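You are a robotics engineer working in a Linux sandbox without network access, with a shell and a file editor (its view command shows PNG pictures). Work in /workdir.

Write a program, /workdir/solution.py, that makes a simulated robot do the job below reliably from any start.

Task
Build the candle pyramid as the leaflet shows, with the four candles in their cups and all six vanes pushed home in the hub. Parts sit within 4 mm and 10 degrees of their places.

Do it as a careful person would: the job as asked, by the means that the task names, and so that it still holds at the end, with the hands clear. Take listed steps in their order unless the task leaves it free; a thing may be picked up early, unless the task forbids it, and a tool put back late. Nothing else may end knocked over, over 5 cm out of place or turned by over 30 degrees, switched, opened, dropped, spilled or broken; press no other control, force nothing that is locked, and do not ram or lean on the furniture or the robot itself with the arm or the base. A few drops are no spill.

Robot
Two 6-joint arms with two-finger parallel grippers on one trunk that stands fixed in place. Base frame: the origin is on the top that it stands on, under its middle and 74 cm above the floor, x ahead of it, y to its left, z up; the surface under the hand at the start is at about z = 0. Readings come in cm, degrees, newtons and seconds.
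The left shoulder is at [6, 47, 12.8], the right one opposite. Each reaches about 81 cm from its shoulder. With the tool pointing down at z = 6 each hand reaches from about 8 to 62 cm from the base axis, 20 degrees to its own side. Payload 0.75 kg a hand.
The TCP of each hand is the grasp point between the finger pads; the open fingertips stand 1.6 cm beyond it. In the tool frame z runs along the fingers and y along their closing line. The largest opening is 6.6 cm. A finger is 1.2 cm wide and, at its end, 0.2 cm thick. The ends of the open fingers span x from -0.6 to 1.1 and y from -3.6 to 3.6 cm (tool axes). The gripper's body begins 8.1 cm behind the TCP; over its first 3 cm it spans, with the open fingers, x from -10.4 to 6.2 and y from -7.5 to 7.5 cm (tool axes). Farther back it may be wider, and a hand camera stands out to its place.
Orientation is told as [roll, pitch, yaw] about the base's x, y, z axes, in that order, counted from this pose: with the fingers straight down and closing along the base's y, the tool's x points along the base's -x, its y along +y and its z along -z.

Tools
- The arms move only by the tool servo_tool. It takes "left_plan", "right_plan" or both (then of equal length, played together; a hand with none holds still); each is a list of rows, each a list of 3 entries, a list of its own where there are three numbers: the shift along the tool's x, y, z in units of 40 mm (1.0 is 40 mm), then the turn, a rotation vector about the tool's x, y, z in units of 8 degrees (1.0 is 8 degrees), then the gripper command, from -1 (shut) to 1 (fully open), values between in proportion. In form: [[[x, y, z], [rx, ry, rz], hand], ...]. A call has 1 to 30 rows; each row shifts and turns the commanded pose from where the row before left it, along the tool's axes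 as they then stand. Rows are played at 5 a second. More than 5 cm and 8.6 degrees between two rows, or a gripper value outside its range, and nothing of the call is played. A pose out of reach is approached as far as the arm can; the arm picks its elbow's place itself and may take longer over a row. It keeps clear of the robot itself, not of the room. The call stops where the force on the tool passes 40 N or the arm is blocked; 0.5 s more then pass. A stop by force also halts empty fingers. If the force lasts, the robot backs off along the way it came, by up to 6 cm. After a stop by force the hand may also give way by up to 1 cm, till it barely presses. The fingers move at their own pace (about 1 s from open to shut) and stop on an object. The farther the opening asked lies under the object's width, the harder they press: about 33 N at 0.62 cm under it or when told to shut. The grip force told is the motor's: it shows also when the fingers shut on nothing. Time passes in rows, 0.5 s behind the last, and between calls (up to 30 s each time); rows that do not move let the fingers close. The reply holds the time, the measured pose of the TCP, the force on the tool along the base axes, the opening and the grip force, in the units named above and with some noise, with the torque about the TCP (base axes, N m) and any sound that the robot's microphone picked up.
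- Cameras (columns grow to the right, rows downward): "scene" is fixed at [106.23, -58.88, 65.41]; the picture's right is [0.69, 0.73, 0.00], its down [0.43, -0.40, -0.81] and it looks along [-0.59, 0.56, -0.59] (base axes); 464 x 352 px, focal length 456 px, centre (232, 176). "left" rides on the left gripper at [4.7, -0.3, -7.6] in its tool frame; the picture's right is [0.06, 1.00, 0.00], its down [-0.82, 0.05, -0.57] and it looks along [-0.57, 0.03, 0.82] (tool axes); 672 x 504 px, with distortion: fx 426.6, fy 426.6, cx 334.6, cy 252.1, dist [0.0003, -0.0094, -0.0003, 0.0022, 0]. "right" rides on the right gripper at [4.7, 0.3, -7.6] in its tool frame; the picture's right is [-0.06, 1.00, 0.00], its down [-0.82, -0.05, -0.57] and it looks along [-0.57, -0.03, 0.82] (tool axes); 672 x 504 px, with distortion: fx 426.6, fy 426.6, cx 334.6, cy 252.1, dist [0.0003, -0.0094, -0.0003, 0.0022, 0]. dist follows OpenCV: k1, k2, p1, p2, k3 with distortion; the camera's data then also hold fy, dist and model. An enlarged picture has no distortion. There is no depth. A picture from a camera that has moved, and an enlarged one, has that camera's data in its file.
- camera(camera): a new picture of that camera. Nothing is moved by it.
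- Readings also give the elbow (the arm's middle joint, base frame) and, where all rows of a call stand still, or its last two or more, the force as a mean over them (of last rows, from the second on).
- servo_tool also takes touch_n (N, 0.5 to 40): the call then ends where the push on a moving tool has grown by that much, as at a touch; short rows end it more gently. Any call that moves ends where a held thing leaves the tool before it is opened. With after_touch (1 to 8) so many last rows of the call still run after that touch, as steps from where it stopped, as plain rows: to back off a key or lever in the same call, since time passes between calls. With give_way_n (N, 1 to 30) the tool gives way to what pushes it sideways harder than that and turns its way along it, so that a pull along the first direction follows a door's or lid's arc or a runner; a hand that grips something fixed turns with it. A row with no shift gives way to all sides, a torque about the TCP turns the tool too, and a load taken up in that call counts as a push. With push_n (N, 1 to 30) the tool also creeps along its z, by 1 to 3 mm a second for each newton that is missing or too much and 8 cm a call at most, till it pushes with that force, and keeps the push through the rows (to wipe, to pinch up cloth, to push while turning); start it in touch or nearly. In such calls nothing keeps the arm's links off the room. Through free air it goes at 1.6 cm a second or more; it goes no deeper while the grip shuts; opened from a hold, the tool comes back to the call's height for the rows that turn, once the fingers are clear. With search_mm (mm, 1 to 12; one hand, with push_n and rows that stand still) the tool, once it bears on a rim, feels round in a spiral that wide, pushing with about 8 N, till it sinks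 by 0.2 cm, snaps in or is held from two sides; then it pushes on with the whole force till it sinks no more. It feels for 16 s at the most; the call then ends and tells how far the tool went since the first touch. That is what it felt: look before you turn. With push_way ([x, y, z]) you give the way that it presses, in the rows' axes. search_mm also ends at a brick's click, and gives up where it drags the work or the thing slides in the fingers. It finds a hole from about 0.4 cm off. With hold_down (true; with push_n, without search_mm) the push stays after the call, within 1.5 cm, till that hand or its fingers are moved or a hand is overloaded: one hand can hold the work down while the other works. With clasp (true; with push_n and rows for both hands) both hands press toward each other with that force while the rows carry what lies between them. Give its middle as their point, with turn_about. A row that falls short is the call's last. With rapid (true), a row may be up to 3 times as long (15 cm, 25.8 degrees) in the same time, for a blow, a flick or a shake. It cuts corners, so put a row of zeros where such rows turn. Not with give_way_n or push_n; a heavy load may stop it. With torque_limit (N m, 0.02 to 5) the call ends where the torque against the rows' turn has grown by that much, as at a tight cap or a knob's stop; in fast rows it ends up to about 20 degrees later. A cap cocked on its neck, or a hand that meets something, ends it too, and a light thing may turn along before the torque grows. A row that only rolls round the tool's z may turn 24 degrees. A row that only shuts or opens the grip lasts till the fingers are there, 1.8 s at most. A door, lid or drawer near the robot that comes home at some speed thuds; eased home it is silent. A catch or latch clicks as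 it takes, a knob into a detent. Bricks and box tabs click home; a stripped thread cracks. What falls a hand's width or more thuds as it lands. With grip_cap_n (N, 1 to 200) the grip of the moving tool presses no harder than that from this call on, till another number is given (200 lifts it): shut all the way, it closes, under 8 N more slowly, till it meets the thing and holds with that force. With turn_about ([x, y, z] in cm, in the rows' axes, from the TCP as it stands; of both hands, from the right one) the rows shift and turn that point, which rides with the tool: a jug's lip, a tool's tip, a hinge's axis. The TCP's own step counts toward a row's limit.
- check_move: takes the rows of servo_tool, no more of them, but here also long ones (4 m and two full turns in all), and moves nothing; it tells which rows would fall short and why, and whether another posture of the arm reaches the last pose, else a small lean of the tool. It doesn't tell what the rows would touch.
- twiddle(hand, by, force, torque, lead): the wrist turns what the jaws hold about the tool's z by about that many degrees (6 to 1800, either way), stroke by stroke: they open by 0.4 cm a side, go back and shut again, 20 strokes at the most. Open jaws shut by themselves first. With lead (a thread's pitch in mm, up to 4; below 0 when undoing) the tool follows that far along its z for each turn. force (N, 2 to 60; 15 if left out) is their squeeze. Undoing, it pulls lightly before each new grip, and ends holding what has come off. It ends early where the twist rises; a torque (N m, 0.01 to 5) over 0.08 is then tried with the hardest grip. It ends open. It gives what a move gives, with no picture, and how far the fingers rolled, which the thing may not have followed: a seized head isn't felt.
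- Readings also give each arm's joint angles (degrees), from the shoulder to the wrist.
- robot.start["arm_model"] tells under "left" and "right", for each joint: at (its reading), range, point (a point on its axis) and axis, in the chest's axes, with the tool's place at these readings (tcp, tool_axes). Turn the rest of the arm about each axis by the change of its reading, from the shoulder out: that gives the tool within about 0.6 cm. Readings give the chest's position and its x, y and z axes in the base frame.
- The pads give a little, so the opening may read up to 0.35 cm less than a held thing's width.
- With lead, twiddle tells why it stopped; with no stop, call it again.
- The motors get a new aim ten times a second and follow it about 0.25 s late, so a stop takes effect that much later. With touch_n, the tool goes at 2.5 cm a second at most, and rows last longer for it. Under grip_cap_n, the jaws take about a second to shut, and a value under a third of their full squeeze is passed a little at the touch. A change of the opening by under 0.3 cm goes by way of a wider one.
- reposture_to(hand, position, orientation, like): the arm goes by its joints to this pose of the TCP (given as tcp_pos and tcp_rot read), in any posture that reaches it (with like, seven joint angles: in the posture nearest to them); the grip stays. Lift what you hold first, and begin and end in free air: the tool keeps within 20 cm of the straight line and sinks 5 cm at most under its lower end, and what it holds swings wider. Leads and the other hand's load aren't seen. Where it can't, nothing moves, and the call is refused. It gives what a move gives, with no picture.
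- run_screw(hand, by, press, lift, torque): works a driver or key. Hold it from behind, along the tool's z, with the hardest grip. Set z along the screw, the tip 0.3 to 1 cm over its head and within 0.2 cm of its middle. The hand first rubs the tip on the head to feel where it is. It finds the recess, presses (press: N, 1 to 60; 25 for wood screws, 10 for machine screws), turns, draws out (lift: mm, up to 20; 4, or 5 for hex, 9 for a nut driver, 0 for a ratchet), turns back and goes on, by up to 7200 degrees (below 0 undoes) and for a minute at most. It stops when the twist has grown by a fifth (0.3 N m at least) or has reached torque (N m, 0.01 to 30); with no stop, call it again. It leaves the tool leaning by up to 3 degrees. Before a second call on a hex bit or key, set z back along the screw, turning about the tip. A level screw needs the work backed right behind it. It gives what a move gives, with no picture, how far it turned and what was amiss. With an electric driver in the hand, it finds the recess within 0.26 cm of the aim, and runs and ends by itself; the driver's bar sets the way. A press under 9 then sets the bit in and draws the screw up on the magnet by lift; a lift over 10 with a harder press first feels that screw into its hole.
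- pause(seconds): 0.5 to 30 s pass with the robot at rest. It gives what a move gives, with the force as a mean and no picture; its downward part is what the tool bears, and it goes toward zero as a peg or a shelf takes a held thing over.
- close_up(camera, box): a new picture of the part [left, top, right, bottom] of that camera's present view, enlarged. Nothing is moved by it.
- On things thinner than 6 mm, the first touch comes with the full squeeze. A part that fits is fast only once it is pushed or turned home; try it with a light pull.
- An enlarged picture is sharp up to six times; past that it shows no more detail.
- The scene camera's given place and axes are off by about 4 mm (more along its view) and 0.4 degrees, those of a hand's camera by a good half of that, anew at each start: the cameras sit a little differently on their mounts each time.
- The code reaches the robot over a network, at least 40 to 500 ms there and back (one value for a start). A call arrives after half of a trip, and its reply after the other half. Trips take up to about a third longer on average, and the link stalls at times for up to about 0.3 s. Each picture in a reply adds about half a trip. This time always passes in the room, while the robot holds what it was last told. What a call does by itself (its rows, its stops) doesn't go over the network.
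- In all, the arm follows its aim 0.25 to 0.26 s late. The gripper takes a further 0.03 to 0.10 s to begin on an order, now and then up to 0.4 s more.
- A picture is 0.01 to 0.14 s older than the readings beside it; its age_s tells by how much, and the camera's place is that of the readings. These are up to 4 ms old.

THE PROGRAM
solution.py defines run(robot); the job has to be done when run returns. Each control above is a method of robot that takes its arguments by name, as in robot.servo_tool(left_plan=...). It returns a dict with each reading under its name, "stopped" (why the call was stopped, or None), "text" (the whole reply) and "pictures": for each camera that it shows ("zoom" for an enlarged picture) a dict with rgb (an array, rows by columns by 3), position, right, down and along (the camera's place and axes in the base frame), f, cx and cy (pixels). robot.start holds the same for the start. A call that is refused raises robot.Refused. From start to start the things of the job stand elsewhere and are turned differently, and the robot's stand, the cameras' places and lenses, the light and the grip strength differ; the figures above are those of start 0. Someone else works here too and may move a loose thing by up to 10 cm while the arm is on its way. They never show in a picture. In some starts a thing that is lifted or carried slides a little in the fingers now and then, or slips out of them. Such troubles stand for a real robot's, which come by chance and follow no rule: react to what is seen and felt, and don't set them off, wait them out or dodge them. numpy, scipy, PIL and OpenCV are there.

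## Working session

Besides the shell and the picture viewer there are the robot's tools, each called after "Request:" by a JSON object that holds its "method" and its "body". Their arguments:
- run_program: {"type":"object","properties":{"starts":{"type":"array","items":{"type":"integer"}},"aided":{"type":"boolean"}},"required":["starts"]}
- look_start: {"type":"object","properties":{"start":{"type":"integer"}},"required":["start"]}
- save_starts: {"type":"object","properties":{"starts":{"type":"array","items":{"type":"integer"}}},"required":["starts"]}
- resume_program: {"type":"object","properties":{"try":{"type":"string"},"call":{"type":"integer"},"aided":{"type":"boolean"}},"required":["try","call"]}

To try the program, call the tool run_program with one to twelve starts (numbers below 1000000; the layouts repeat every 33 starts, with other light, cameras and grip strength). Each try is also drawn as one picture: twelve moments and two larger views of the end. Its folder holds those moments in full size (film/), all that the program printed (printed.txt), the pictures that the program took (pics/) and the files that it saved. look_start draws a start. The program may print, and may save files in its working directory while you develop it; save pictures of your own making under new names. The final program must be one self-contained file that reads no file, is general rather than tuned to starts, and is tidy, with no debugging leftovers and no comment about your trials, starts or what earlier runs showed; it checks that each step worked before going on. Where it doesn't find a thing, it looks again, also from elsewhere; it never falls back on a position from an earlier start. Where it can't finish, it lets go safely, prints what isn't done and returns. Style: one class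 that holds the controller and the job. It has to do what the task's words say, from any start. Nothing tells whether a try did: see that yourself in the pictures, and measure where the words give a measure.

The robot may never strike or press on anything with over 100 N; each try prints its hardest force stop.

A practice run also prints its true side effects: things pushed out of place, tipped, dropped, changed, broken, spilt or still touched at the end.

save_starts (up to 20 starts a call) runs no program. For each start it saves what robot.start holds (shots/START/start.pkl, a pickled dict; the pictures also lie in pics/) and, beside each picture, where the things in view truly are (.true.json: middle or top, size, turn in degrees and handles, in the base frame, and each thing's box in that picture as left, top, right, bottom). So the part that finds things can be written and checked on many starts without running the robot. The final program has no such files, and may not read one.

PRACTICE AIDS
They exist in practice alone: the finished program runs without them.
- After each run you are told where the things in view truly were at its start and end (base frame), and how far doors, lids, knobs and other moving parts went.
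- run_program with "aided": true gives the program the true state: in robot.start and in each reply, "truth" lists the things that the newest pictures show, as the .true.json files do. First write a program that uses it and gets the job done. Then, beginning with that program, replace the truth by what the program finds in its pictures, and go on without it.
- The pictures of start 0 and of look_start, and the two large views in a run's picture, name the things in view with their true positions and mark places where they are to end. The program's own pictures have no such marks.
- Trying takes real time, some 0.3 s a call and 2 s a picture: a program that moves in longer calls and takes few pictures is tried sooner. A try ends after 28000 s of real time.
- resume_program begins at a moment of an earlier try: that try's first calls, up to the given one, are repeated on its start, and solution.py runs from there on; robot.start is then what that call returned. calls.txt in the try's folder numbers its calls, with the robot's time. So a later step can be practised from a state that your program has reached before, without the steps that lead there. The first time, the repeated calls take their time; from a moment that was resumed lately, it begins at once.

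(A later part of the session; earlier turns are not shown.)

```bash
cd /workdir; cat src/i_hand.py src/j_job.py
```

```text
    # ------------------------------------------------------------ handling a part

    def take(self, plan):
        """Picks a part up as planned. False if it has been moved, so that a new plan is needed."""
        arm, body = plan.arm, plan.start.body
        grips, planned = body.kind.grips, self.place(body)
        tool, held = plan.start.places[plan.first] @ grips.poses[plan.grip], grips.held[plan.grip]
        arm.opening = arm.release = grips.gaps[plan.grip]
        self.reach(arm, [planned @ tool @ shift(z=-back) for back in (BACK_OFF, 0)])
        self.loosen(body, self.slack(body) / 3)
        seen = [self.look(camera, [body])[0] for camera in (arm.camera, self.scene)]
        if True not in seen and not self.check(body):
            self.lose(body)
            raise Trouble(f'the {body.name} is not where it was')
        hand = self.place(body) @ tool
        moved = offset(planned @ tool, hand)
        LOG('moved', moved[:3], np.degrees(moved[3:]))
        if True not in seen or norm(moved[:3]) > 1 or norm(moved[3:]) > .17:
            return False
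        back, tips = -.7 * hand[:3, 2], [(.4, 0, 1.7)]
        self.home_in(arm, hand @ shift(z=-3), back, tips, np.eye(3), .3, tries=2)
        self.home_in(arm, hand, back, tips, np.eye(3), .2, tries=4)
        self.set_fingers(arm, 0, GRIP_FORCE.get(body.name, 200))
        LOG('gripped', body.name, arm.gap, grips.widths[plan.grip], self.reply[arm.name + '_finger_force'])
        if not -.4 < arm.gap - grips.widths[plan.grip] < .3:
            self.open_hand(arm)
            raise Trouble(f'the fingers did not get a good hold of the {body.name}')
        axes = twists(held)
        expected = self.place(body) @ plan.start.places[plan.first] @ grips.poses[plan.grip] @ inverse(held)
        local = inverse(self.place(arm.hand)) @ expected
        self.put(body, arm.hand, shift(y=-(local @ held)[1, 3]) @ local, axes @ spread((.15, .03, .15), (2, 4, 2)) @ axes.T)
        arm.held, arm.source, arm.tries, body.stuck_in = body, expected, 0, None
        gripping = self.place(arm.hand)
        self.slide(arm, shift(*plan.start.ways[plan.first]) @ gripping)
        if not any(self.look(camera, [body])[0] for camera in (arm.camera, self.scene)):
            self.slide(arm, gripping, learning=0)
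            self.let_go(arm, self.board)
            raise Trouble(f'the {body.name} does not lie in the fingers as it should')
        return True

    def open_hand(self, arm):
        self.set_fingers(arm, arm.release)
        self.slide(arm, self.place(arm.hand) @ shift(z=-BACK_OFF))

    def let_go(self, arm, parent):
        """Leaves the held part to a parent, and draws the hand back."""
        body, arm.held = arm.held, None
        self.attach(body, parent)
        self.loosen(body, spread(.12, 2.5))
        self.open_hand(arm)

    def best_place(self, arm, station):
        """Which of a station's poses suits the part as it lies in the hand; None if none does."""
        held = inverse(arm.held.local)[None]
        grips = Record(held=held, gaps=[arm.release], widths=[arm.gap], least=0)
        k, cost = self.easiest(arm, station, grips, held, 0, 30)
        return k if cost < 30 else None

    def put_down(self, arm, stations=()):
        """Puts the held part down at the first of these stations that suits, or else at any free place."""
        body = arm.held
        source = self.station(body, None, arm.source[None], (0, 0, 3))
        choices = ((station, self.best_place(arm, station)) for station in chain(stations, self.rests(body), [source]))
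        T = next((station.poses[k] for station, k in choices if k is not None), arm.source)
        self.reach(arm, [shift(z=height) @ T @ inverse(body.local) for height in (3, 0)])
        self.loosen(body, self.slack(body) / 3)
        self.loosen(self.board, spread((0, 0, .03), 0))
        for camera in (arm.camera, self.scene):
            self.look(camera, [body])
        self.home_in(arm, shift(z=.6) @ T @ inverse(body.local), EZ / 2, [(0, 0, 0)], np.eye(3), .3, tries=2)
        self.slide(arm, shift(z=-.25) @ T @ inverse(body.local), .3, learning=0)
        self.let_go(arm, self.board)
        body.finder = None
        for camera in (arm.camera, self.scene):
            self.look(camera, [body])

    def home(self, seat):
        """Where a seat's part belongs, going by the parts that carry it."""
        T = self.place(seat.parent) @ seat.local
        bearers = seat.stages[0][1]
        if seat.kind not in (YOKE, SHAFT, HUB) or not all(body.seat for body in bearers):
            return T

        def upper(body, length, back):
            return max(carry(self.place(body), [(0, 0, back), (0, 0, length - back)]), key=lambda point: point[2])

        if seat.kind is YOKE:
            a, b = (upper(post, POST_LENGTH, TENON) for post in bearers)
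            return pose(tilt(T[:3, 0], (a - b) * np.sign((a - b) @ T[:3, 0])) @ T[:3, :3], (a + b) / 2)
        top = self.middle(bearers[0]) if seat.kind is SHAFT else upper(bearers[0], SHAFT_LENGTH, HUB_BORE)
        axis = top - carry(self.place(self.foot), (0, 0, 1.6))
        return pose(tilt(T[:3, 2], axis) @ T[:3, :3], T[:3, 3] if seat.kind is SHAFT else top)

    def way_out(self, seat):
        return self.home(seat)[:3, :3] @ seat.way

    def hand_at(self, arm, seat, height):
        """The hand's pose that has the held part this far short of its seat."""
        return self.home(seat) @ shift(*seat.way * height) @ inverse(arm.held.local)

    def shortfall(self, body, seat):
        """How far a part is short of its seat, and how far off the way to it."""
        misses = carry(inverse(self.home(seat)) @ self.place(body), seat.tips) - seat.tips
        heights = misses @ seat.way
        return heights.max(), norm(misses - np.outer(heights, seat.way), axis=1).max()

    def watch(self, arm, seat, stage, first=False):
        """Looks at a held part and what it is to enter, from more and more sides, till it is known well enough how
        they stand to each other. The other hand's camera helps; at first it has to come and look."""
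        body, helper, (height, bearers) = arm.held, self.other(arm), stage
        spots, way = carry(self.home(seat), seat.tips + height * seat.way), self.way_out(seat)
        points = np.concatenate([carry(self.place(body), body.model.corners), spots + 2.5, spots - 2.5])
        bodies, tried = [*bearers, body], [] if first else [helper.q]
        for member in bodies:
            self.loosen(member, self.slack(member) / (10 if member is self.foot else 4))
        for camera in [arm.camera, self.scene] + [helper.camera] * (not first):
            self.look(camera, bodies, points)
        for count in range(6):
            rates = [np.c_[np.eye(3), -cross(spot, np.eye(3)).T] @ (self.rates(body) - self.rates(bearer))
                     for bearer in bearers for spot in [min(spots, key=lambda spot: norm(spot - self.middle(bearer)))]]
            doubt = max((rate @ self.doubt @ rate.T for rate in rates), key=np.trace)
            LOG('  doubt', np.sqrt(np.diag(doubt)))
            if tried and np.trace(doubt) - way @ doubt @ way < (.055 + .008 * count) ** 2:
                return
            if count < 5 and self.observe(helper, tried, spots, bodies, doubt, way):
                self.look(helper.camera, bodies, points)
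        raise Trouble(f'the {body.name} cannot be seen well enough at its seat')

    def enter(self, arm, seat, stage):
        """Aims the held part at an opening and tries it lightly, again and again till it is seen to have gone in."""
        body, height = arm.held, stage[0]
        for count in range(8):
            way, tips = self.way_out(seat), carry(body.local, seat.tips)
            self.slide(arm, self.hand_at(arm, seat, height + .9))
            if count % 2 == 0 and (count or stage is not seat.stages[0]) or (count and seat.kind is VANE):
                self.watch(arm, seat, stage)
            self.home_in(arm, self.hand_at(arm, seat, height + .35), way / 2, tips, np.eye(3) - np.outer(way, way), .13, 4)
            self.slide(arm, self.hand_at(arm, seat, height - .6), .3, learning=0)
            LOG('peck', body.name, height, np.array(self.shortfall(body, seat)), self.reply[arm.name + '_contact_force'])
            if self.shortfall(body, seat)[0] < height - .25:
                self.watch(arm, seat, stage)
                LOG('seen', np.array(self.shortfall(body, seat)))
                short, aside = self.shortfall(body, seat)
                if short < height - .25 and aside < .35:
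                    return
        raise Trouble(f'the {body.name} does not go in')

    def insert(self, arm, seat):
        """Brings the held part into a seat, pushes it home, and lets go once it is seen to be there."""
        body, clear = arm.held, seat.stages[0][0] + 1.5
        self.reach(arm, [self.hand_at(arm, seat, clear), self.hand_at(arm, seat, 0)])
        self.watch(arm, seat, seat.stages[0], first=True)
        outside = self.place(arm.hand)
        try:
            for stage in seat.stages:
                self.enter(arm, seat, stage)
            for count in range(4):
                if count:
                    self.slide(arm, self.hand_at(arm, seat, self.shortfall(body, seat)[0] + .3), .3, learning=0)
                self.slide(arm, self.hand_at(arm, seat, -.3), .3, learning=0)
                self.watch(arm, seat, seat.stages[-1])
                LOG('in', np.array(self.shortfall(body, seat)), self.reply[arm.name + '_contact_force'])
                if self.shortfall(body, seat)[0] < .22:
                    break
            else:
                raise Trouble(f'the {body.name} does not go home')
        except Trouble:
            self.slide(arm, outside) if arm.held else self.open_hand(arm)
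            raise
        seat.part, body.seat = body, seat
        self.let_go(arm, seat.parent)

    def turn_rotor(self, angle):
        """Turns the hub by one of its vanes, whose blade lies loosely between the open fingers."""
        centre, gap, lead = self.middle(self.hub), 4.4, 7 * np.sign(angle)
        turns = np.r_[np.linspace(0, angle + lead, int(abs(angle) / 4) + 4), angle + lead / 2, angle]
        around, choices = self.obstacles([*self.arms, self.hub, *self.rotor()]), []
        for vane, arm, pitch, share in product(self.rotor(), self.arms, (35, 50, 65, 80), (1, .5)):
            tip = carry(self.place(vane), (5.9 - 1 / np.tan(np.radians(pitch)), 0, 0)) - 1.3 * EZ - centre
            poses = [pose(aim(heading(-tip) + angle / 2 + share * (a - angle / 2), pitch), centre + turn(EZ, a) @ tip)
                     @ shift(-.37, 0, -1.72) for a in turns]
            poses = [poses[0] @ shift(z=-BACK_OFF), *poses, poses[-1] @ shift(z=-BACK_OFF)]
            postures = self.postures(arm, np.array(poses))
            if np.abs(np.diff(postures, axis=0)).max() < 20:
                choices.append((strain(postures).max() + travel(postures[0] - arm.q) / 60 - share, arm, poses, postures))
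        for cost, arm, poses, postures in sorted(choices, key=lambda choice: choice[0]):
            rooms = chain((self.clearance(arm, q, gap, self.obstacles(self.arms)) for q in postures[1:2]),
                          (self.clearance(arm, q, gap, around) - 1 for q in postures[::2]))
            if cost < 12 and all(room > .15 for room in rooms):
                LOG('turn', angle, arm.name, cost)
                arm.opening = gap
                self.reach(arm, poses[::2])
                self.home_in(arm, poses[0] @ shift(z=1), -poses[0][:3, 2], [(0, 0, 1.7)], np.eye(3), .35, tries=2)
                self.slide(arm, poses[1])
                self.hub.local = self.hub.local @ spin(EZ, angle)
                self.trace(arm, poses[2:-1])
                self.slide(arm, poses[-1])
                return self.find_rotor(self.scene)
        raise Trouble('no hand gets at a vane to turn the hub')

    # ------------------------------------------------------------ the job

    def start_up(self):
        """Finds the parts, and learns from the hands' cameras how far off the arms' readings are."""
        for arm in self.arms:
            self.park(arm)
        self.survey()
        for arm, near in product(self.arms, (False, True)):
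            if near:
                self.observe(arm, [], self.middle(self.foot if self.foot.known else self.board)[None], [self.foot])
            view = self.picture(arm.camera)
            self.track(view, arm.camera, arm.hand)
            known = [body for body in self.parts if body.known]
            result = known and self.try_fit(view, arm.camera, self.board, known)
            LOG('group', result and (round(result.score, 2), round(norm(result.z), 1)))
            if result and result.score > .45:
                self.take_fit(result)
                for body in known:
                    self.track(view, arm.camera, body)
        self.find_missing(scene=False)
        if not self.foot.known:
            raise Trouble('the foot is not to be found')
        self.plan_seats()

    def seat(self, sort, local, stages, turns=np.eye(4)[None], tips=((0, 0, 0),), parent=None):
        """A place for a part. Its stages tell how far short of it the part meets each opening, and whose that is."""
        return Record(kind=sort, parent=parent or self.foot, local=local, stages=stages, turns=turns, part=None,
                      tips=np.array(tips, float), way=EX if sort is VANE else EZ)

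    def plan_seats(self):
        """The seats in the leaflet's order."""
        foot, hub, posts = [self.foot], [self.hub], self.of_kind(POST)
        turntable, yoke, shaft = (self.of_kind(sort) for sort in (TURNTABLE, YOKE, SHAFT))

        def far_first(places):
            return sorted(places, key=lambda T: -norm(carry(self.place(self.foot), T[:3, 3]) - self.right.shoulder))

        self.seats = [
            self.seat(TURNTABLE, shift(z=1.6), [(1, foot)], spins(10)),
            *[self.seat(POST, T, [(TENON, foot)], spins(10)) for T in far_first([shift(x, 0, 1.72) for x in (-POST_X, POST_X)])],
            self.seat(YOKE, shift(z=14.1), [(TENON, posts)], spins(180), [(-POST_X, 0, 0), (POST_X, 0, 0)]),
            self.seat(SHAFT, shift(z=1.6), [(13.7, yoke), (4.4, turntable)], spins(10)),
            *[self.seat(CANDLE, T, [(1.3, foot)], spins(6)) for T in far_first([shift(x, y, 1.7) for x, y in CUPS])],
            self.seat(HUB, shift(z=HUB_HEIGHT), [(HUB_BORE, shaft)], spins(10)),
            *[self.seat(VANE, T, [(TENON, hub)], tips=[(-TENON, 0, 0)], parent=self.hub) for T in SOCKETS]]

    def open_seats(self):
        """The seat that is next; of the vanes' seats, any may be."""
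        seats = [seat for seat in self.seats if not seat.part]
        return seats if seats and seats[0].kind is VANE else seats[:1]

    def loose(self, sort):
        return [body for body in self.of_kind(sort) if body.known and not body.seat]

    def source(self, body, extra=()):
        """The station at which a part lies now; one that is stuck in a seat has to leave it the way it came."""
        seat = body.stuck_in
        way = self.way_out(seat) * (seat.stages[0][0] + 1.5) if seat else (0, 0, 3)
        return self.station(body, body, body.kind.alike, way, without=[seat.parent] if seat else (), extra=extra)

    def goal(self, body, seats, without=(), extra=()):
        """The station of some seats. A part had best be turned as the leaflet draws it, the hub as suits the vanes."""
        choices = [(seat, T) for seat in seats for T in seat.turns]
        homes = {seat: self.home(seat) @ shift(.3 * (seat.kind is VANE)) for seat in seats}
        poses = np.array([homes[seat] @ T for seat, T in choices])
        yaws, costs = np.array([heading(T[:3, 0]) for T in poses]), 0.
        if body.kind in (TURNTABLE, POST):
            off = np.abs(wrap(yaws - heading(self.place(self.foot)[:3, 0]), 90 if body.kind is POST else 180))
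            costs = np.minimum(off, 15) / (5 if body.kind is POST else 10)
        elif body.kind is HUB and self.wished is not None:
            costs = np.abs(wrap(yaws - self.wished, 60)) / 8
        ways = [homes[seat][:3, :3] @ seat.way * (seat.stages[0][0] + 1.5) for seat, _ in choices]
        station = self.station(body, None, poses, ways, costs, without, extra)
        station.seats = choices
        return station

    def plan_direct(self, bodies, seats, limit, **options):
        """The best move that brings one of some parts straight to one of some seats."""
        best = None
        for body in sorted(bodies, key=lambda body: (body.failures, abs(self.middle(body)[1]))):
            plan = self.plan_carry(self.source(body), self.goal(body, seats, **options), limit - 1.5 * body.failures)
            if plan:
                best, limit = plan, plan.cost + 1.5 * body.failures - .5
        return best

    def plan_move(self, bodies, seats, **options):
        """The best move toward some seats: straight there, or to a place where a part can be gripped better."""
        plan = self.plan_direct(bodies, seats, 14., **options)
        body = plan.start.body if plan else min(bodies, key=lambda body: body.failures)
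        limit = plan.cost + 1.5 * body.failures - DETOUR * (1 + body.relays) if plan else 25.
        plan = self.plan_relay(self.source(body), self.goal(body, seats, **options), limit) or plan
        if not plan:
            body.failures += 1
            raise Trouble(f'no hand can bring the {body.name} to its seat')
        LOG('plan', plan.start.body.name, plan.arm.name, plan.cost, 'direct' if plan.goal.seats else 'relay')
        return plan

    def plan_vane(self):
        """The best move of a vane if the hub could be turned at will; notes the heading that its socket should have."""
        seats = [self.seat(VANE, shift(z=HUB_HEIGHT) @ T @ SOCKETS[0], [(TENON, [])]) for T in spins(10)]
        plan = self.plan_move(self.loose(VANE), seats, without=[self.hub, *self.rotor()])
        last = plan if plan.goal.seats else plan.then
        self.wished = heading(last.goal.poses[last.last][:3, 0])
        return plan

    def prepare(self, sort):
        """Brings a part within easy reach, if the growing pyramid would bar the way to it."""
        index = [seat.kind for seat in self.seats].index(sort)
        earlier = [(seat.kind.model, self.home(seat)) for seat in self.seats[:index]]
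        for body in self.loose(sort):
            goal = self.goal(body, [self.seats[index]], extra=earlier)
            late = self.plan_carry(self.source(body, earlier), goal, 14.)
            plan = self.plan_relay(self.source(body), goal, late.cost - DETOUR if late else 25., earlier)
            LOG('prepare', sort.name, late and late.cost, plan and (plan.arm.name, round(plan.cost, 1), plan.then.arm.name, round(plan.then.cost, 1)))
            if plan and not self.carry_out(plan):
                return
        self.prepared.append(sort)

    def carry_out(self, plan):
        """Makes a planned move. False if the part turns out to lie elsewhere."""
        arm, body = plan.arm, plan.start.body
        body.failures += 1
        if not self.take(plan):
            body.failures -= .7
            return False
        if plan.goal.seats:
            self.place_held(arm, plan.goal)
        else:
            self.put_down(arm, [plan.goal])
            body.relays += 1
        body.failures = 0
        return True

    def place_held(self, arm, goal):
        """Seats the part in a hand and checks it; puts it down if this grip has not served."""
        body, k = arm.held, self.best_place(arm, goal)
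        arm.tries += 1
        if k is None or arm.tries > 2:
            return self.put_down(arm)
        seat, turned = goal.seats[k]
        seat.local = seat.local @ turned
        self.insert(arm, seat)
        last = all(other.part for other in self.seats if other.kind is seat.kind)
        self.review([other.part for other in self.seats if other.part] if last else
                    [member for member in seat.stages[0][1] if member.seat] + [body])

    def advance(self):
        """Does the next thing that the job needs."""
        seats = self.open_seats()
        sort, bodies = seats[0].kind, self.loose(seats[0].kind)
        for arm in self.arms:
            if arm.held:
                return self.place_held(arm, self.goal(arm.held, seats)) if arm.held.kind is sort else self.put_down(arm)
        if not bodies or not self.foot.known:
            raise Trouble(f'the {sort.name if self.foot.known else FOOT.name} is not to be found')
        for body, seat in product(bodies, seats):
            if self.misfit(body, seat) < 1 and not body.stuck_in:
                seat.part, body.seat = body, seat
                return self.attach(body, seat.parent)
        for far in (YOKE, HUB):
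            if far not in self.prepared:
                return self.prepare(far)
        if sort is HUB and self.loose(VANE):
            self.plan_vane()
        plan = self.plan_vane() if sort is VANE else self.plan_move(bodies, seats)
        if sort is VANE and plan.goal.seats:
            plan = self.plan_direct(bodies, seats, plan.cost + 1.5 * plan.start.body.failures + 2.5)
        if plan:
            self.carry_out(plan)
        elif self.rotor():
            angles = [wrap(self.wished - heading(self.home(seat)[:3, 0])) for seat in seats]
            self.turn_rotor(float(np.clip(min(angles, key=abs), -70, 70)))
        else:
            self.unseat(self.hub)

    def build(self):
        """Works till every seat is filled, or till nothing has come of many tries."""
        most, setbacks, steps, troubled = 0, 0, 0, False
        while setbacks < 8 and steps < 16 and (not self.seats or self.open_seats() or troubled):
            steps += 1
            try:
                if not self.seats:
                    self.start_up()
                elif troubled:
                    self.census()
                else:
                    self.advance()
                troubled = False
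            except (Trouble, self.robot.Refused) as trouble:
                LOG('TROUBLE', trouble)
                setbacks, troubled, self.last_trouble = setbacks + 1, True, trouble
            filled = sum(seat.part is not None for seat in self.seats)
            if filled > most:
                most, setbacks, steps = filled, 0, 0
            LOG_STEP(self)

    def finish(self):
        """Frees the hands, takes them clear and tells what is not done."""
        for arm, action in product(self.arms, (self.put_down, self.park)):
            try:
                if arm.held or action == self.park:
                    action(arm)
            except (Trouble, self.robot.Refused) as trouble:
                print(f'The {arm.name} hand is not clear: {trouble}.')
        undone = [seat.kind.name for seat in self.seats if not seat.part or self.misfit(seat.part, seat) > 1.1]
        if undone or not self.seats:
            print(f'Not done: {", ".join(undone) or "everything"}. Last trouble: {self.last_trouble}.')
        else:
            print('The pyramid is built.')
```

```bash
cd /workdir; cat src/d_state.py src/e_look.py
```

```text
# ---------------------------------------------------------------- the controller and the job

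PLAY = spread(.04, .15)  # what the model of an arm leaves unexplained
BACK_OFF = 4.5  # from how far the open hand comes straight at a part
DETOUR = 4.  # the cost of putting a part down and taking it again
LIFTS = np.array([(0, -7, 3, 0, 4, 0), (0, -16, 6, 0, 10, 0), (0, -30, 12, 0, 15, 0), (0, -35, 35, 0, 0, 0)])


class Trouble(Exception):
    """A step did not work."""


class PyramidBuilder:
    """Keeps track of every body with a Kalman filter, plans and makes the moves, and does the job's steps.

    The bodies form a tree. Each has a pose in its parent's axes and six errors in the filter: shift and turn in
    its own axes, or, for an arm, the offsets of its joint readings."""

    def __init__(self, robot):
        self.robot, self.random = robot, np.random.default_rng(0)
        self.bodies, self.doubt = [], np.zeros((0, 0))
        self.scene = self.add_camera('scene', None, np.eye(4), spread((.3, .3, .6), .4))
        self.left, self.right = self.arms = [self.add_arm(name, side) for name, side in (('left', 1), ('right', -1))]
        self.board = self.add_body('board', None, shift(54), spread((3, 5, .03), (.03, .03, 1.5)), board_model())
        self.stand = self.add_body('stand', None, shift(30.5), spread((2, 4, .1), (.2, 1, 4)), stand_model())
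        self.parts = []
        for sort in KINDS:
            for _ in range(sort.count):
                self.parts.append(self.add_body(sort.name, self.board, np.eye(4), PLAY, sort.model, sort))
        self.foot, self.hub = (self.of_kind(sort)[0] for sort in (FOOT, HUB))
        self.seats, self.refuted, self.prepared, self.wished, self.last_trouble = [], [], [], None, None
        self.read(robot.start)

    # ------------------------------------------------------------ where everything is

    def add_body(self, name, parent, local, doubt, model=None, sort=None):
        size = len(self.doubt)
        body = Record(name=name, parent=parent, local=local, model=model, kind=sort, known=sort is None, arm=None,
                      seat=None, stuck_in=None, finder=None, failures=0, relays=0, columns=slice(size, size + 6))
        self.bodies.append(body)
        self.doubt = np.pad(self.doubt, (0, 6))
        self.doubt[size:, size:] = doubt
        return body

    def add_camera(self, name, parent, carrier, doubt):
        picture = self.robot.start['pictures'][name]
        camera = self.add_body(name, parent, inverse(carrier) @ picture_pose(picture), doubt)
        camera.lens = make_view(picture)
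        return camera

    def add_arm(self, name, side):
        start = self.robot.start
        arm = Record(name=name, side=side, offsets=np.zeros(6), q=read_joints(start, name), opening=6.6,
                     held=None, release=WIDEST, bias=np.zeros(6), adrift=True,
                     shoulder=np.add(start['chest position'], start['arm_model'][name]['point'][1]))
        arm.base = self.add_body('base', None, np.eye(4), spread(.3, .4))
        arm.flange = self.add_body('flange', arm.base, np.eye(4), np.diag(np.radians([1.5, 1, 1, 3, 3, 4]) ** 2))
        arm.flange.arm = arm
        arm.hand = self.add_body('hand', arm.flange, np.eye(4), PLAY)
        arm.camera = self.add_camera(name, arm.hand, read_pose(start, name), spread((.15, .15, .5), .25))
        return arm

    def of_kind(self, sort):
        return [body for body in self.parts if body.kind is sort]

    def place(self, body):
        """A body's pose in the base frame."""
        return np.eye(4) if body is None else self.place(body.parent) @ body.local

    def relative(self, body, other):
        """A body's pose in another's axes."""
        return inverse(self.place(other)) @ self.place(body)

    def rates(self, body):
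        """How a body moves in the base frame with each of the filter's errors."""
        rates = np.zeros((6, len(self.doubt)))
        while body is not None:
            arm = body.arm
            own = joint_twists(joint_frames(arm.shoulder, arm.q + arm.offsets)) if arm else twists(body.local)
            rates[:, body.columns] = twists(self.place(body.parent)) @ own
            body = body.parent
        return rates

    def relative_rates(self, body, other):
        return twists(inverse(self.place(body))) @ (self.rates(body) - self.rates(other))

    def put(self, body, parent, local, doubt):
        """Forgets what was known of a body, and takes it to be here."""
        body.parent, body.local, body.known = parent, local, True
        self.doubt[body.columns] = self.doubt[:, body.columns] = 0
        self.doubt[body.columns, body.columns] = doubt

    def attach(self, body, parent):
        """From now on a body moves with this parent."""
        change = np.eye(len(self.doubt))
        change[body.columns] = self.relative_rates(body, parent)
        self.doubt = change @ self.doubt @ change.T
        body.local, body.parent = self.relative(body, parent), parent

    def loosen(self, body, doubt):
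        self.doubt[body.columns, body.columns] += doubt

    def correct(self, gain, step, certainty):
        """Takes in a measurement that is told in units of its own prior spread."""
        self.doubt -= gain @ (np.eye(len(step)) - np.linalg.inv(np.eye(len(step)) + certainty)) @ gain.T
        self.doubt = (self.doubt + self.doubt.T) / 2
        errors = gain @ step
        for body in self.bodies:
            if body.arm:
                body.arm.offsets += np.degrees(errors[body.columns])
                body.local = tool_pose(body.arm.shoulder, body.arm.q + body.arm.offsets)
            else:
                body.local = body.local @ nudge(errors[body.columns])

    def assume(self, body, other, weights, misses, noise):
        """Takes in that some weighted sums of a body's shift and turn against another are these misses."""
        rates = weights @ self.relative_rates(body, other)
        root = np.linalg.cholesky(rates @ self.doubt @ rates.T + 1e-10 * np.eye(len(misses)))
        scaled = root / np.reshape(noise, (-1, 1))
        certainty = scaled.T @ scaled
        step = np.linalg.solve(certainty + np.eye(len(misses)), scaled.T @ (np.asarray(misses) / noise))
        self.correct(np.linalg.solve(root, rates @ self.doubt).T, step, certainty)

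    def read(self, reply):
        """Takes in a reply's readings. The tool's pose is told more finely than the joints, so both are used."""
        self.reply = reply
        for arm in self.arms:
            q = read_joints(reply, arm.name)
            frames = joint_frames(arm.shoulder, q)
            weights = np.r_[np.full(3, 100.), np.full(3, 1300.)]
            rates = weights[:, None] * (twists(inverse(frames[-1])) @ joint_twists(frames))
            misses = weights * offset(frames[-1], read_pose(reply, arm.name))
            self.set_joints(arm, q + np.degrees(np.linalg.solve(rates.T @ rates + 1700. ** 2 * np.eye(6), rates.T @ misses)))
            arm.gap = max(round(float(reply[arm.name + '_finger_gap']), 2), 0.)
            arm.hand.model = fingers_model(arm.gap)
        return reply

    def set_joints(self, arm, q):
        """Puts an arm into a posture; what was learnt of its play fades with the change."""
        kept, columns = np.exp(-norm(q - arm.q) / 25), arm.hand.columns
        self.doubt[columns] *= kept
        self.doubt[:, columns] *= kept
        self.loosen(arm.hand, PLAY * (1 - kept ** 2))
        arm.hand.local = nudge(kept * offset(np.eye(4), arm.hand.local))
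        arm.q, arm.flange.local = q, tool_pose(arm.shoulder, q + arm.offsets)

    def arm_solids(self, arm, q=None):
        """An arm's links and gripper as they are, or in another posture."""
        frames = [arm.base.local @ T for T in joint_frames(arm.shoulder, (arm.q if q is None else q) + arm.offsets)]
        return [(UPPER_ARM_MODEL, frames[1]), (FOREARM_MODEL, frames[3]),
                (gripper_model(round(arm.gap, 1)), frames[6] @ arm.hand.local)]

    def other(self, arm):
        return self.left if arm is self.right else self.right

    def solids(self, without=()):
        """The models and poses of all that is known, but for some bodies or arms."""
        things = [body for body in [self.board, self.stand] + self.parts if body.known and body not in without]
        return ([(body.model, self.place(body)) for body in things]
                + [solid for arm in self.arms if arm not in without for solid in self.arm_solids(arm)])

    # ------------------------------------------------------------ looking

    def picture(self, camera, points=None):
        """A new view, enlarged round some points where that shows them better."""
        lens, zoom = camera.lens, 1
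        if points is not None:
            points = carry(inverse(self.place(camera)), points)
            pixels = project(lens, points)
            low, high = np.clip((pixels.min(0), pixels.max(0)), 0, lens.size)
            zoom = min(6., (lens.size / (high - low + 1)).min(), FINEST * np.median(points[:, 2]) / lens.f)
        if zoom > 1.3:
            half = lens.size / zoom / 2
            middle = np.clip((low + high) / 2, half, lens.size - half)
            reply = self.robot.close_up(camera=camera.name, box=np.r_[middle - half, middle + half].tolist())
        else:
            reply = self.robot.camera(camera=camera.name)
        view = make_view(reply['pictures']['zoom' if zoom > 1.3 else camera.name])
        self.find_cast(view, camera)
        return view

    def find_cast(self, view, camera):
        """Tells a picture's colour cast from the board."""
        eye = inverse(self.place(camera))
        grid = np.stack(np.meshgrid(np.arange(-15, 16, 1.5), np.arange(-39, 40, 1.5), BOARD_TOP + .05), -1).reshape(-1, 3)
        points = carry(eye @ self.place(self.board), grid)
        points = points[inside(view, project(view, points)) & (points[:, 2] > 3)]
        points = points[::len(points) // 200 + 1]
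        if len(points) > 30:
            points = points[~hidden(points, gather_slices([(model, eye @ T) for model, T in self.solids()]))]
        if len(points) > 30:
            columns, rows = project(view, points).astype(int).T
            camera.lens.cast = np.median(tints(cv2.blur(view.rgb, (3, 3))[rows, columns]), 1) - BOARD_TINTS
        view.cast = camera.lens.cast

    def panorama(self):
        """The scene camera's view, put together from enlarged pictures where it shows the work place."""
        wide, zoom = self.picture(self.scene), 3
        view = enlarged(wide, zoom)
        grid = np.stack(np.meshgrid(np.arange(-24, 23, 2), np.arange(-46, 47, 2), (0, 6)), -1).reshape(-1, 3)
        pixels = project(wide, carry(self.relative(self.board, self.scene), grid))
        tile = wide.size / (zoom + 1)
        for corner in tile * [(i, j) for i in range(zoom + 1) for j in range(zoom + 1)]:
            if ((pixels > corner) & (pixels < corner + tile)).all(1).sum() > 8:
                reply = self.robot.close_up(camera='scene', box=np.r_[corner, corner + tile].tolist())
                paste(view, make_view(reply['pictures']['zoom']))
        return view

    def hiders(self, camera, model, without):
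        """A function that gives the slices that may hide a model, for each pose of it in the camera's axes."""
        eye = inverse(self.place(camera))
        others = [(other, eye @ T) for other, T in self.solids(without)]
        spheres = np.array([carry(T, other.middle) for other, T in others]), np.array([m.radius for m, _ in others])

        def slices(T):
            middle = carry(T, model.middle)
            along = np.clip(spheres[0] @ unit(middle), 0, norm(middle))
            near = norm(spheres[0] - along[:, None] * unit(middle), axis=1) < spheres[1] + model.radius
            return gather_slices([(model, T)] + [solid for solid, close in zip(others, near) if close])
        return slices

    def try_fit(self, view, camera, body, group=None, slack=0.):
        """Fits a body to a view, within what the filter and some slack leave open; take_fit accepts the result.

        With a group of bodies, these are fitted in its stead, as one thing that goes with it."""
        model = joined([(member.model, self.relative(member, body)) for member in group]) if group else body.model
        rates, T = self.relative_rates(body, camera), self.relative(body, camera)
        slices = self.hiders(camera, model, (group or [body]) + [arm for arm in self.arms if body is arm.hand])
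        edges = edge_points(view, model, T, slices(T), 80)
        if edges is None:
            return None
        doubt = self.doubt.copy()
        doubt[body.columns, body.columns] += slack
        root = np.linalg.cholesky(rates @ doubt @ rates.T + fit_noise(view, edges.local, T) * (60 if group else 1))
        result = fit(view, model, T, root, slices, self.random)
        if result:
            result.body, result.slack, result.gain = body, slack, np.linalg.solve(root, rates @ doubt).T
        return result

    def take_fit(self, result):
        self.loosen(result.body, result.slack)
        self.correct(result.gain, result.z, result.certainty)

    def slack(self, body):
        """How a part may have moved unnoticed: in the fingers, in its seat, or on what it lies on."""
        if body.parent.name == 'hand':
            frame, doubt = inverse(body.local) @ shift(.3, 0, 1), spread((.3, .06, .3), (2, 6, 2))
        elif body.seat:
            frame, doubt = inverse(self.place(body)) @ self.home(body.seat), spread(.2, (2.5, 2.5, 8))
        else:
            frame = inverse(self.place(body)) @ shift(*carry(self.place(body), body.model.middle))
            doubt = spread((.4, .4, .08), (1.5, 1.5, 4))
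        return twists(frame) @ doubt @ twists(frame).T

    def track(self, view, camera, body):
        """Follows a body in a view, with more and more slack if it fits badly where it should be.

        True: seen; False: not there; None: this view cannot tell."""
        best = self.try_fit(view, camera, body)
        if best is None or best.length < 2.5 or (best.share < .3 and best.sway > 8):
            return None
        for scale in (1, 6) if body.kind and best.share > .25 and best.length > 5 else ():
            if best.score < .82 or norm(best.z) > 4:
                result = self.try_fit(view, camera, body, slack=scale * self.slack(body))
                gained = result and result.score - best.score + .03 * max(norm(best.z) - 3, 0)
                if result and result.length > .75 * best.length and result.score > .7 and gained > .07:
                    best = result
        if best.score < .64:
            return False if best.share > .3 else None
        self.take_fit(best)
        return True

    def look(self, camera, bodies, points=None):
        """Takes a picture of some bodies, or of these points of them, and follows them in it."""
        if points is None:
            points = np.concatenate([carry(self.place(body), body.model.corners) for body in bodies])
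        view = self.picture(camera, np.concatenate([points + way for way in (*np.eye(3), *-np.eye(3))]))
        return [self.track(view, camera, body) for body in bodies]

    def overlaps(self, body, T):
        """Whether a part with this pose in the board's axes would be where a known one is."""
        dots = carry(self.place(self.board) @ T, body.model.dots[::4])
        return any((distances(boxes([(other.model, self.place(other))]), dots) < .7).mean() > .4
                   for other in self.parts if other.known and other is not body)

    def unexplained(self, view, camera, sort, region):
        """Lines of sight (board's axes) to patches in a kind's colour that no known thing accounts for."""
        board = self.relative(self.board, camera)
        corners = carry(board, region)
        distance = np.median(np.maximum(corners[:, 2], 10))
        part = window(view, project(view, corners), 0, min(1, 7 * distance / view.f))
        if part is None:
            return []
        spots = colour_spots(part, sort.material, sort.mark_size * part.f / distance)
        eye, rays = inverse(board)[:3, 3], sight_lines(part, spots) @ board[:3, :3]
        spots = eye + rays * ((BOARD_TOP + 1.5 - eye[2]) / np.minimum(rays[:, 2], -.05))[:, None]
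        wanted = ((spots[:, :2] > region.min(0)[:2]) & (spots[:, :2] < region.max(0)[:2])).all(1)
        known = [(body.model, self.relative(body, camera)) for body in self.parts + [self.stand] if body.known]
        wanted[wanted] = ~hidden(carry(board, spots + 2.5 * rays)[wanted], gather_slices(known))
        return unit(distinct(spots[wanted], 1, sort.mark_size, 24) - eye) if wanted.any() else []

    def guesses(self, view, camera, sort, ray, tumbled):
        """The best rough poses (board's axes) of a part whose mark is on a line of sight, with their scores."""
        board = self.relative(self.board, camera)
        eye = inverse(board)[:3, 3]
        spot = carry(board, eye + ray * (BOARD_TOP + 1.5 - eye[2]) / ray[2])
        scale = min(1., 11 * spot[2] / view.f)
        part = window(view, project(view, spot[None]), (2 * sort.model.radius + 2) * view.f / spot[2], scale)
        if part is None:
            return []

        def rate(rotations):
            poses = [board @ T for R in rotations for T in resting_poses(sort, eye, ray, R)]
            rated = [rough_score(part, sort.model, T) for T in poses]
            return sorted([(score, inverse(board) @ T) for score, T in rated], key=lambda pair: -pair[0])

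        if not tumbled:
            step = np.clip(110 / sort.model.radius, 12, 20)
            return rate([turn(EZ, a) @ R for R in sort.rests for a in np.arange(0, sort.period, step)])[:4]
        rotations = [turn(EZ, a) @ turn(EY, np.degrees(np.arccos(b))) @ turn(EZ, c)
                     for a, b, c in self.random.uniform((0, -1, 0), (360, 1, 360), (2000, 3))]
        rated = rate([R for R in rotations if can_lie(sort.model, R)][:500])
        for count, angle in ((16, 13), (8, 7)):
            rated = rate([turn(self.random.normal(size=3), angle * (k > 0)) @ T[:3, :3]
                          for _, T in rated[:count] for k in range(16)])
        return rated[:4]

    def try_place(self, view, camera, body, T, free, wide=False):
        """Fits a part from a rough pose in the board's axes, flat on what it lies on or free to tilt."""
        doubt = spread((.7, .7, .5), (13, 13, 10)) if free else spread((.6, .6, .03), (.3, .3, 7))
        if wide:
            along = T[:2, :3] @ np.cov(body.model.corners.T) @ T[:2, :3].T
            doubt[:2, :2] += .12 * along
        axes = twists(inverse(T) @ shift(*carry(T, body.model.middle)))
        self.put(body, self.board, T, axes @ doubt @ axes.T)
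        result = self.try_fit(view, camera, body)
        body.known = False
        if result and result.share > .25 and can_lie(body.model, self.relative(camera, self.board) @ result.pose):
            eye = self.relative(camera, self.board)
            result.place, result.free = eye @ result.pose, free or abs(T[2, :3]).max() < .99
            if not free:
                ray = result.place[:3, 3] - eye[:3, 3]
                yaw = np.degrees(rotation_vector(result.place @ inverse(T))[2])
                result.place = pose(turn(EZ, yaw) @ T[:3, :3], eye[:3, 3] + ray * (T[2, 3] - eye[2, 3]) / ray[2])
            return result

    def polish(self, view, camera, body, T, free):
        """Fits a part again and again from a rough pose, in the end free to tilt if that fits clearly better."""
        best = self.try_place(view, camera, body, T, free, wide=True)
        for free in (free, True, True, True):
            if not best or best.score < .42:
                break
            T = best.place.copy()
            if free:
                T[:3, 3] = grounded(body.model, T, self.relative(camera, self.board)[:3, 3])
            result = self.try_place(view, camera, body, T, free)
            if result and result.score > best.score + (.05 if free and not best.free else -.01):
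                best = result
            elif free:
                break
        return best

    def adopt(self, view, camera, sort, results, least):
        """Takes the best fits that do not overlap for missing parts of a kind."""
        for result in sorted(filter(None, results), key=lambda result: -result.score):
            body = next(iter(self.missing(sort)), None)
            refuted = any(was is sort and by is camera and norm(carry(result.place, sort.model.middle) - place) < 2
                          for was, by, place in self.refuted)
            if body and result.score > least and not refuted and not self.overlaps(body, result.place):
                result = self.try_place(view, camera, body, result.place, result.free)
                if result and result.score > least - .06:
                    body.known, body.finder = True, camera
                    self.take_fit(result)
                    LOG(body.name, 'adopt', result.free, round(result.score, 2)) if result.free or result.score < .84 else 0

    def missing(self, sort):
        return [body for body in self.of_kind(sort) if not body.known]

    def search(self, view, camera, sort, region, thorough=True):
        """Looks for the missing parts of a kind in a region that is given in the board's axes."""
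        results = []
        for tumbled, least in ((False, .8), (True, .68))[:1 + thorough]:
            missing = self.missing(sort)
            if missing:
                rays = self.unexplained(view, camera, sort, region)[:6 if tumbled else None]
                guesses = [guess for ray in rays for guess in self.guesses(view, camera, sort, ray, tumbled)]
                guesses = sorted(guesses, key=lambda guess: -guess[0])[:3 * len(missing) + 6]
                results += [self.polish(view, camera, missing[0], T, tumbled) for _, T in guesses]
                self.adopt(view, camera, sort, results, least)

    def survey(self):
        """Finds the board, the leaflet's stand and the parts in the scene camera's pictures."""
        view = self.panorama()
        small = window(view, np.array([(0, 0), view.size]), 0, .5)
        stores = joined([(sort.model, T) for sort in KINDS for T in STORES.get(sort.name, [])])
        for body, model in ((self.board, stores), (self.board, self.board.model), (self.stand, self.stand.model)):
            kept, body.model = body.model, model
            result = self.try_fit(view if model is stores else small, self.scene, body)
            body.model = kept
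            if result:
                self.take_fit(result)
                self.loosen(body, spread((.3, .3, 0), (0, 0, .3)))
        self.find_cast(view, self.scene)
        for sort in KINDS:
            results = [self.try_place(view, self.scene, self.missing(sort)[0], T, False) for T in STORES.get(sort.name, [])]
            self.adopt(view, self.scene, sort, results, .58)
        for thorough in (False, True):
            for sort in KINDS:
                self.search(view, self.scene, sort, WORK_PLACE, thorough)
```

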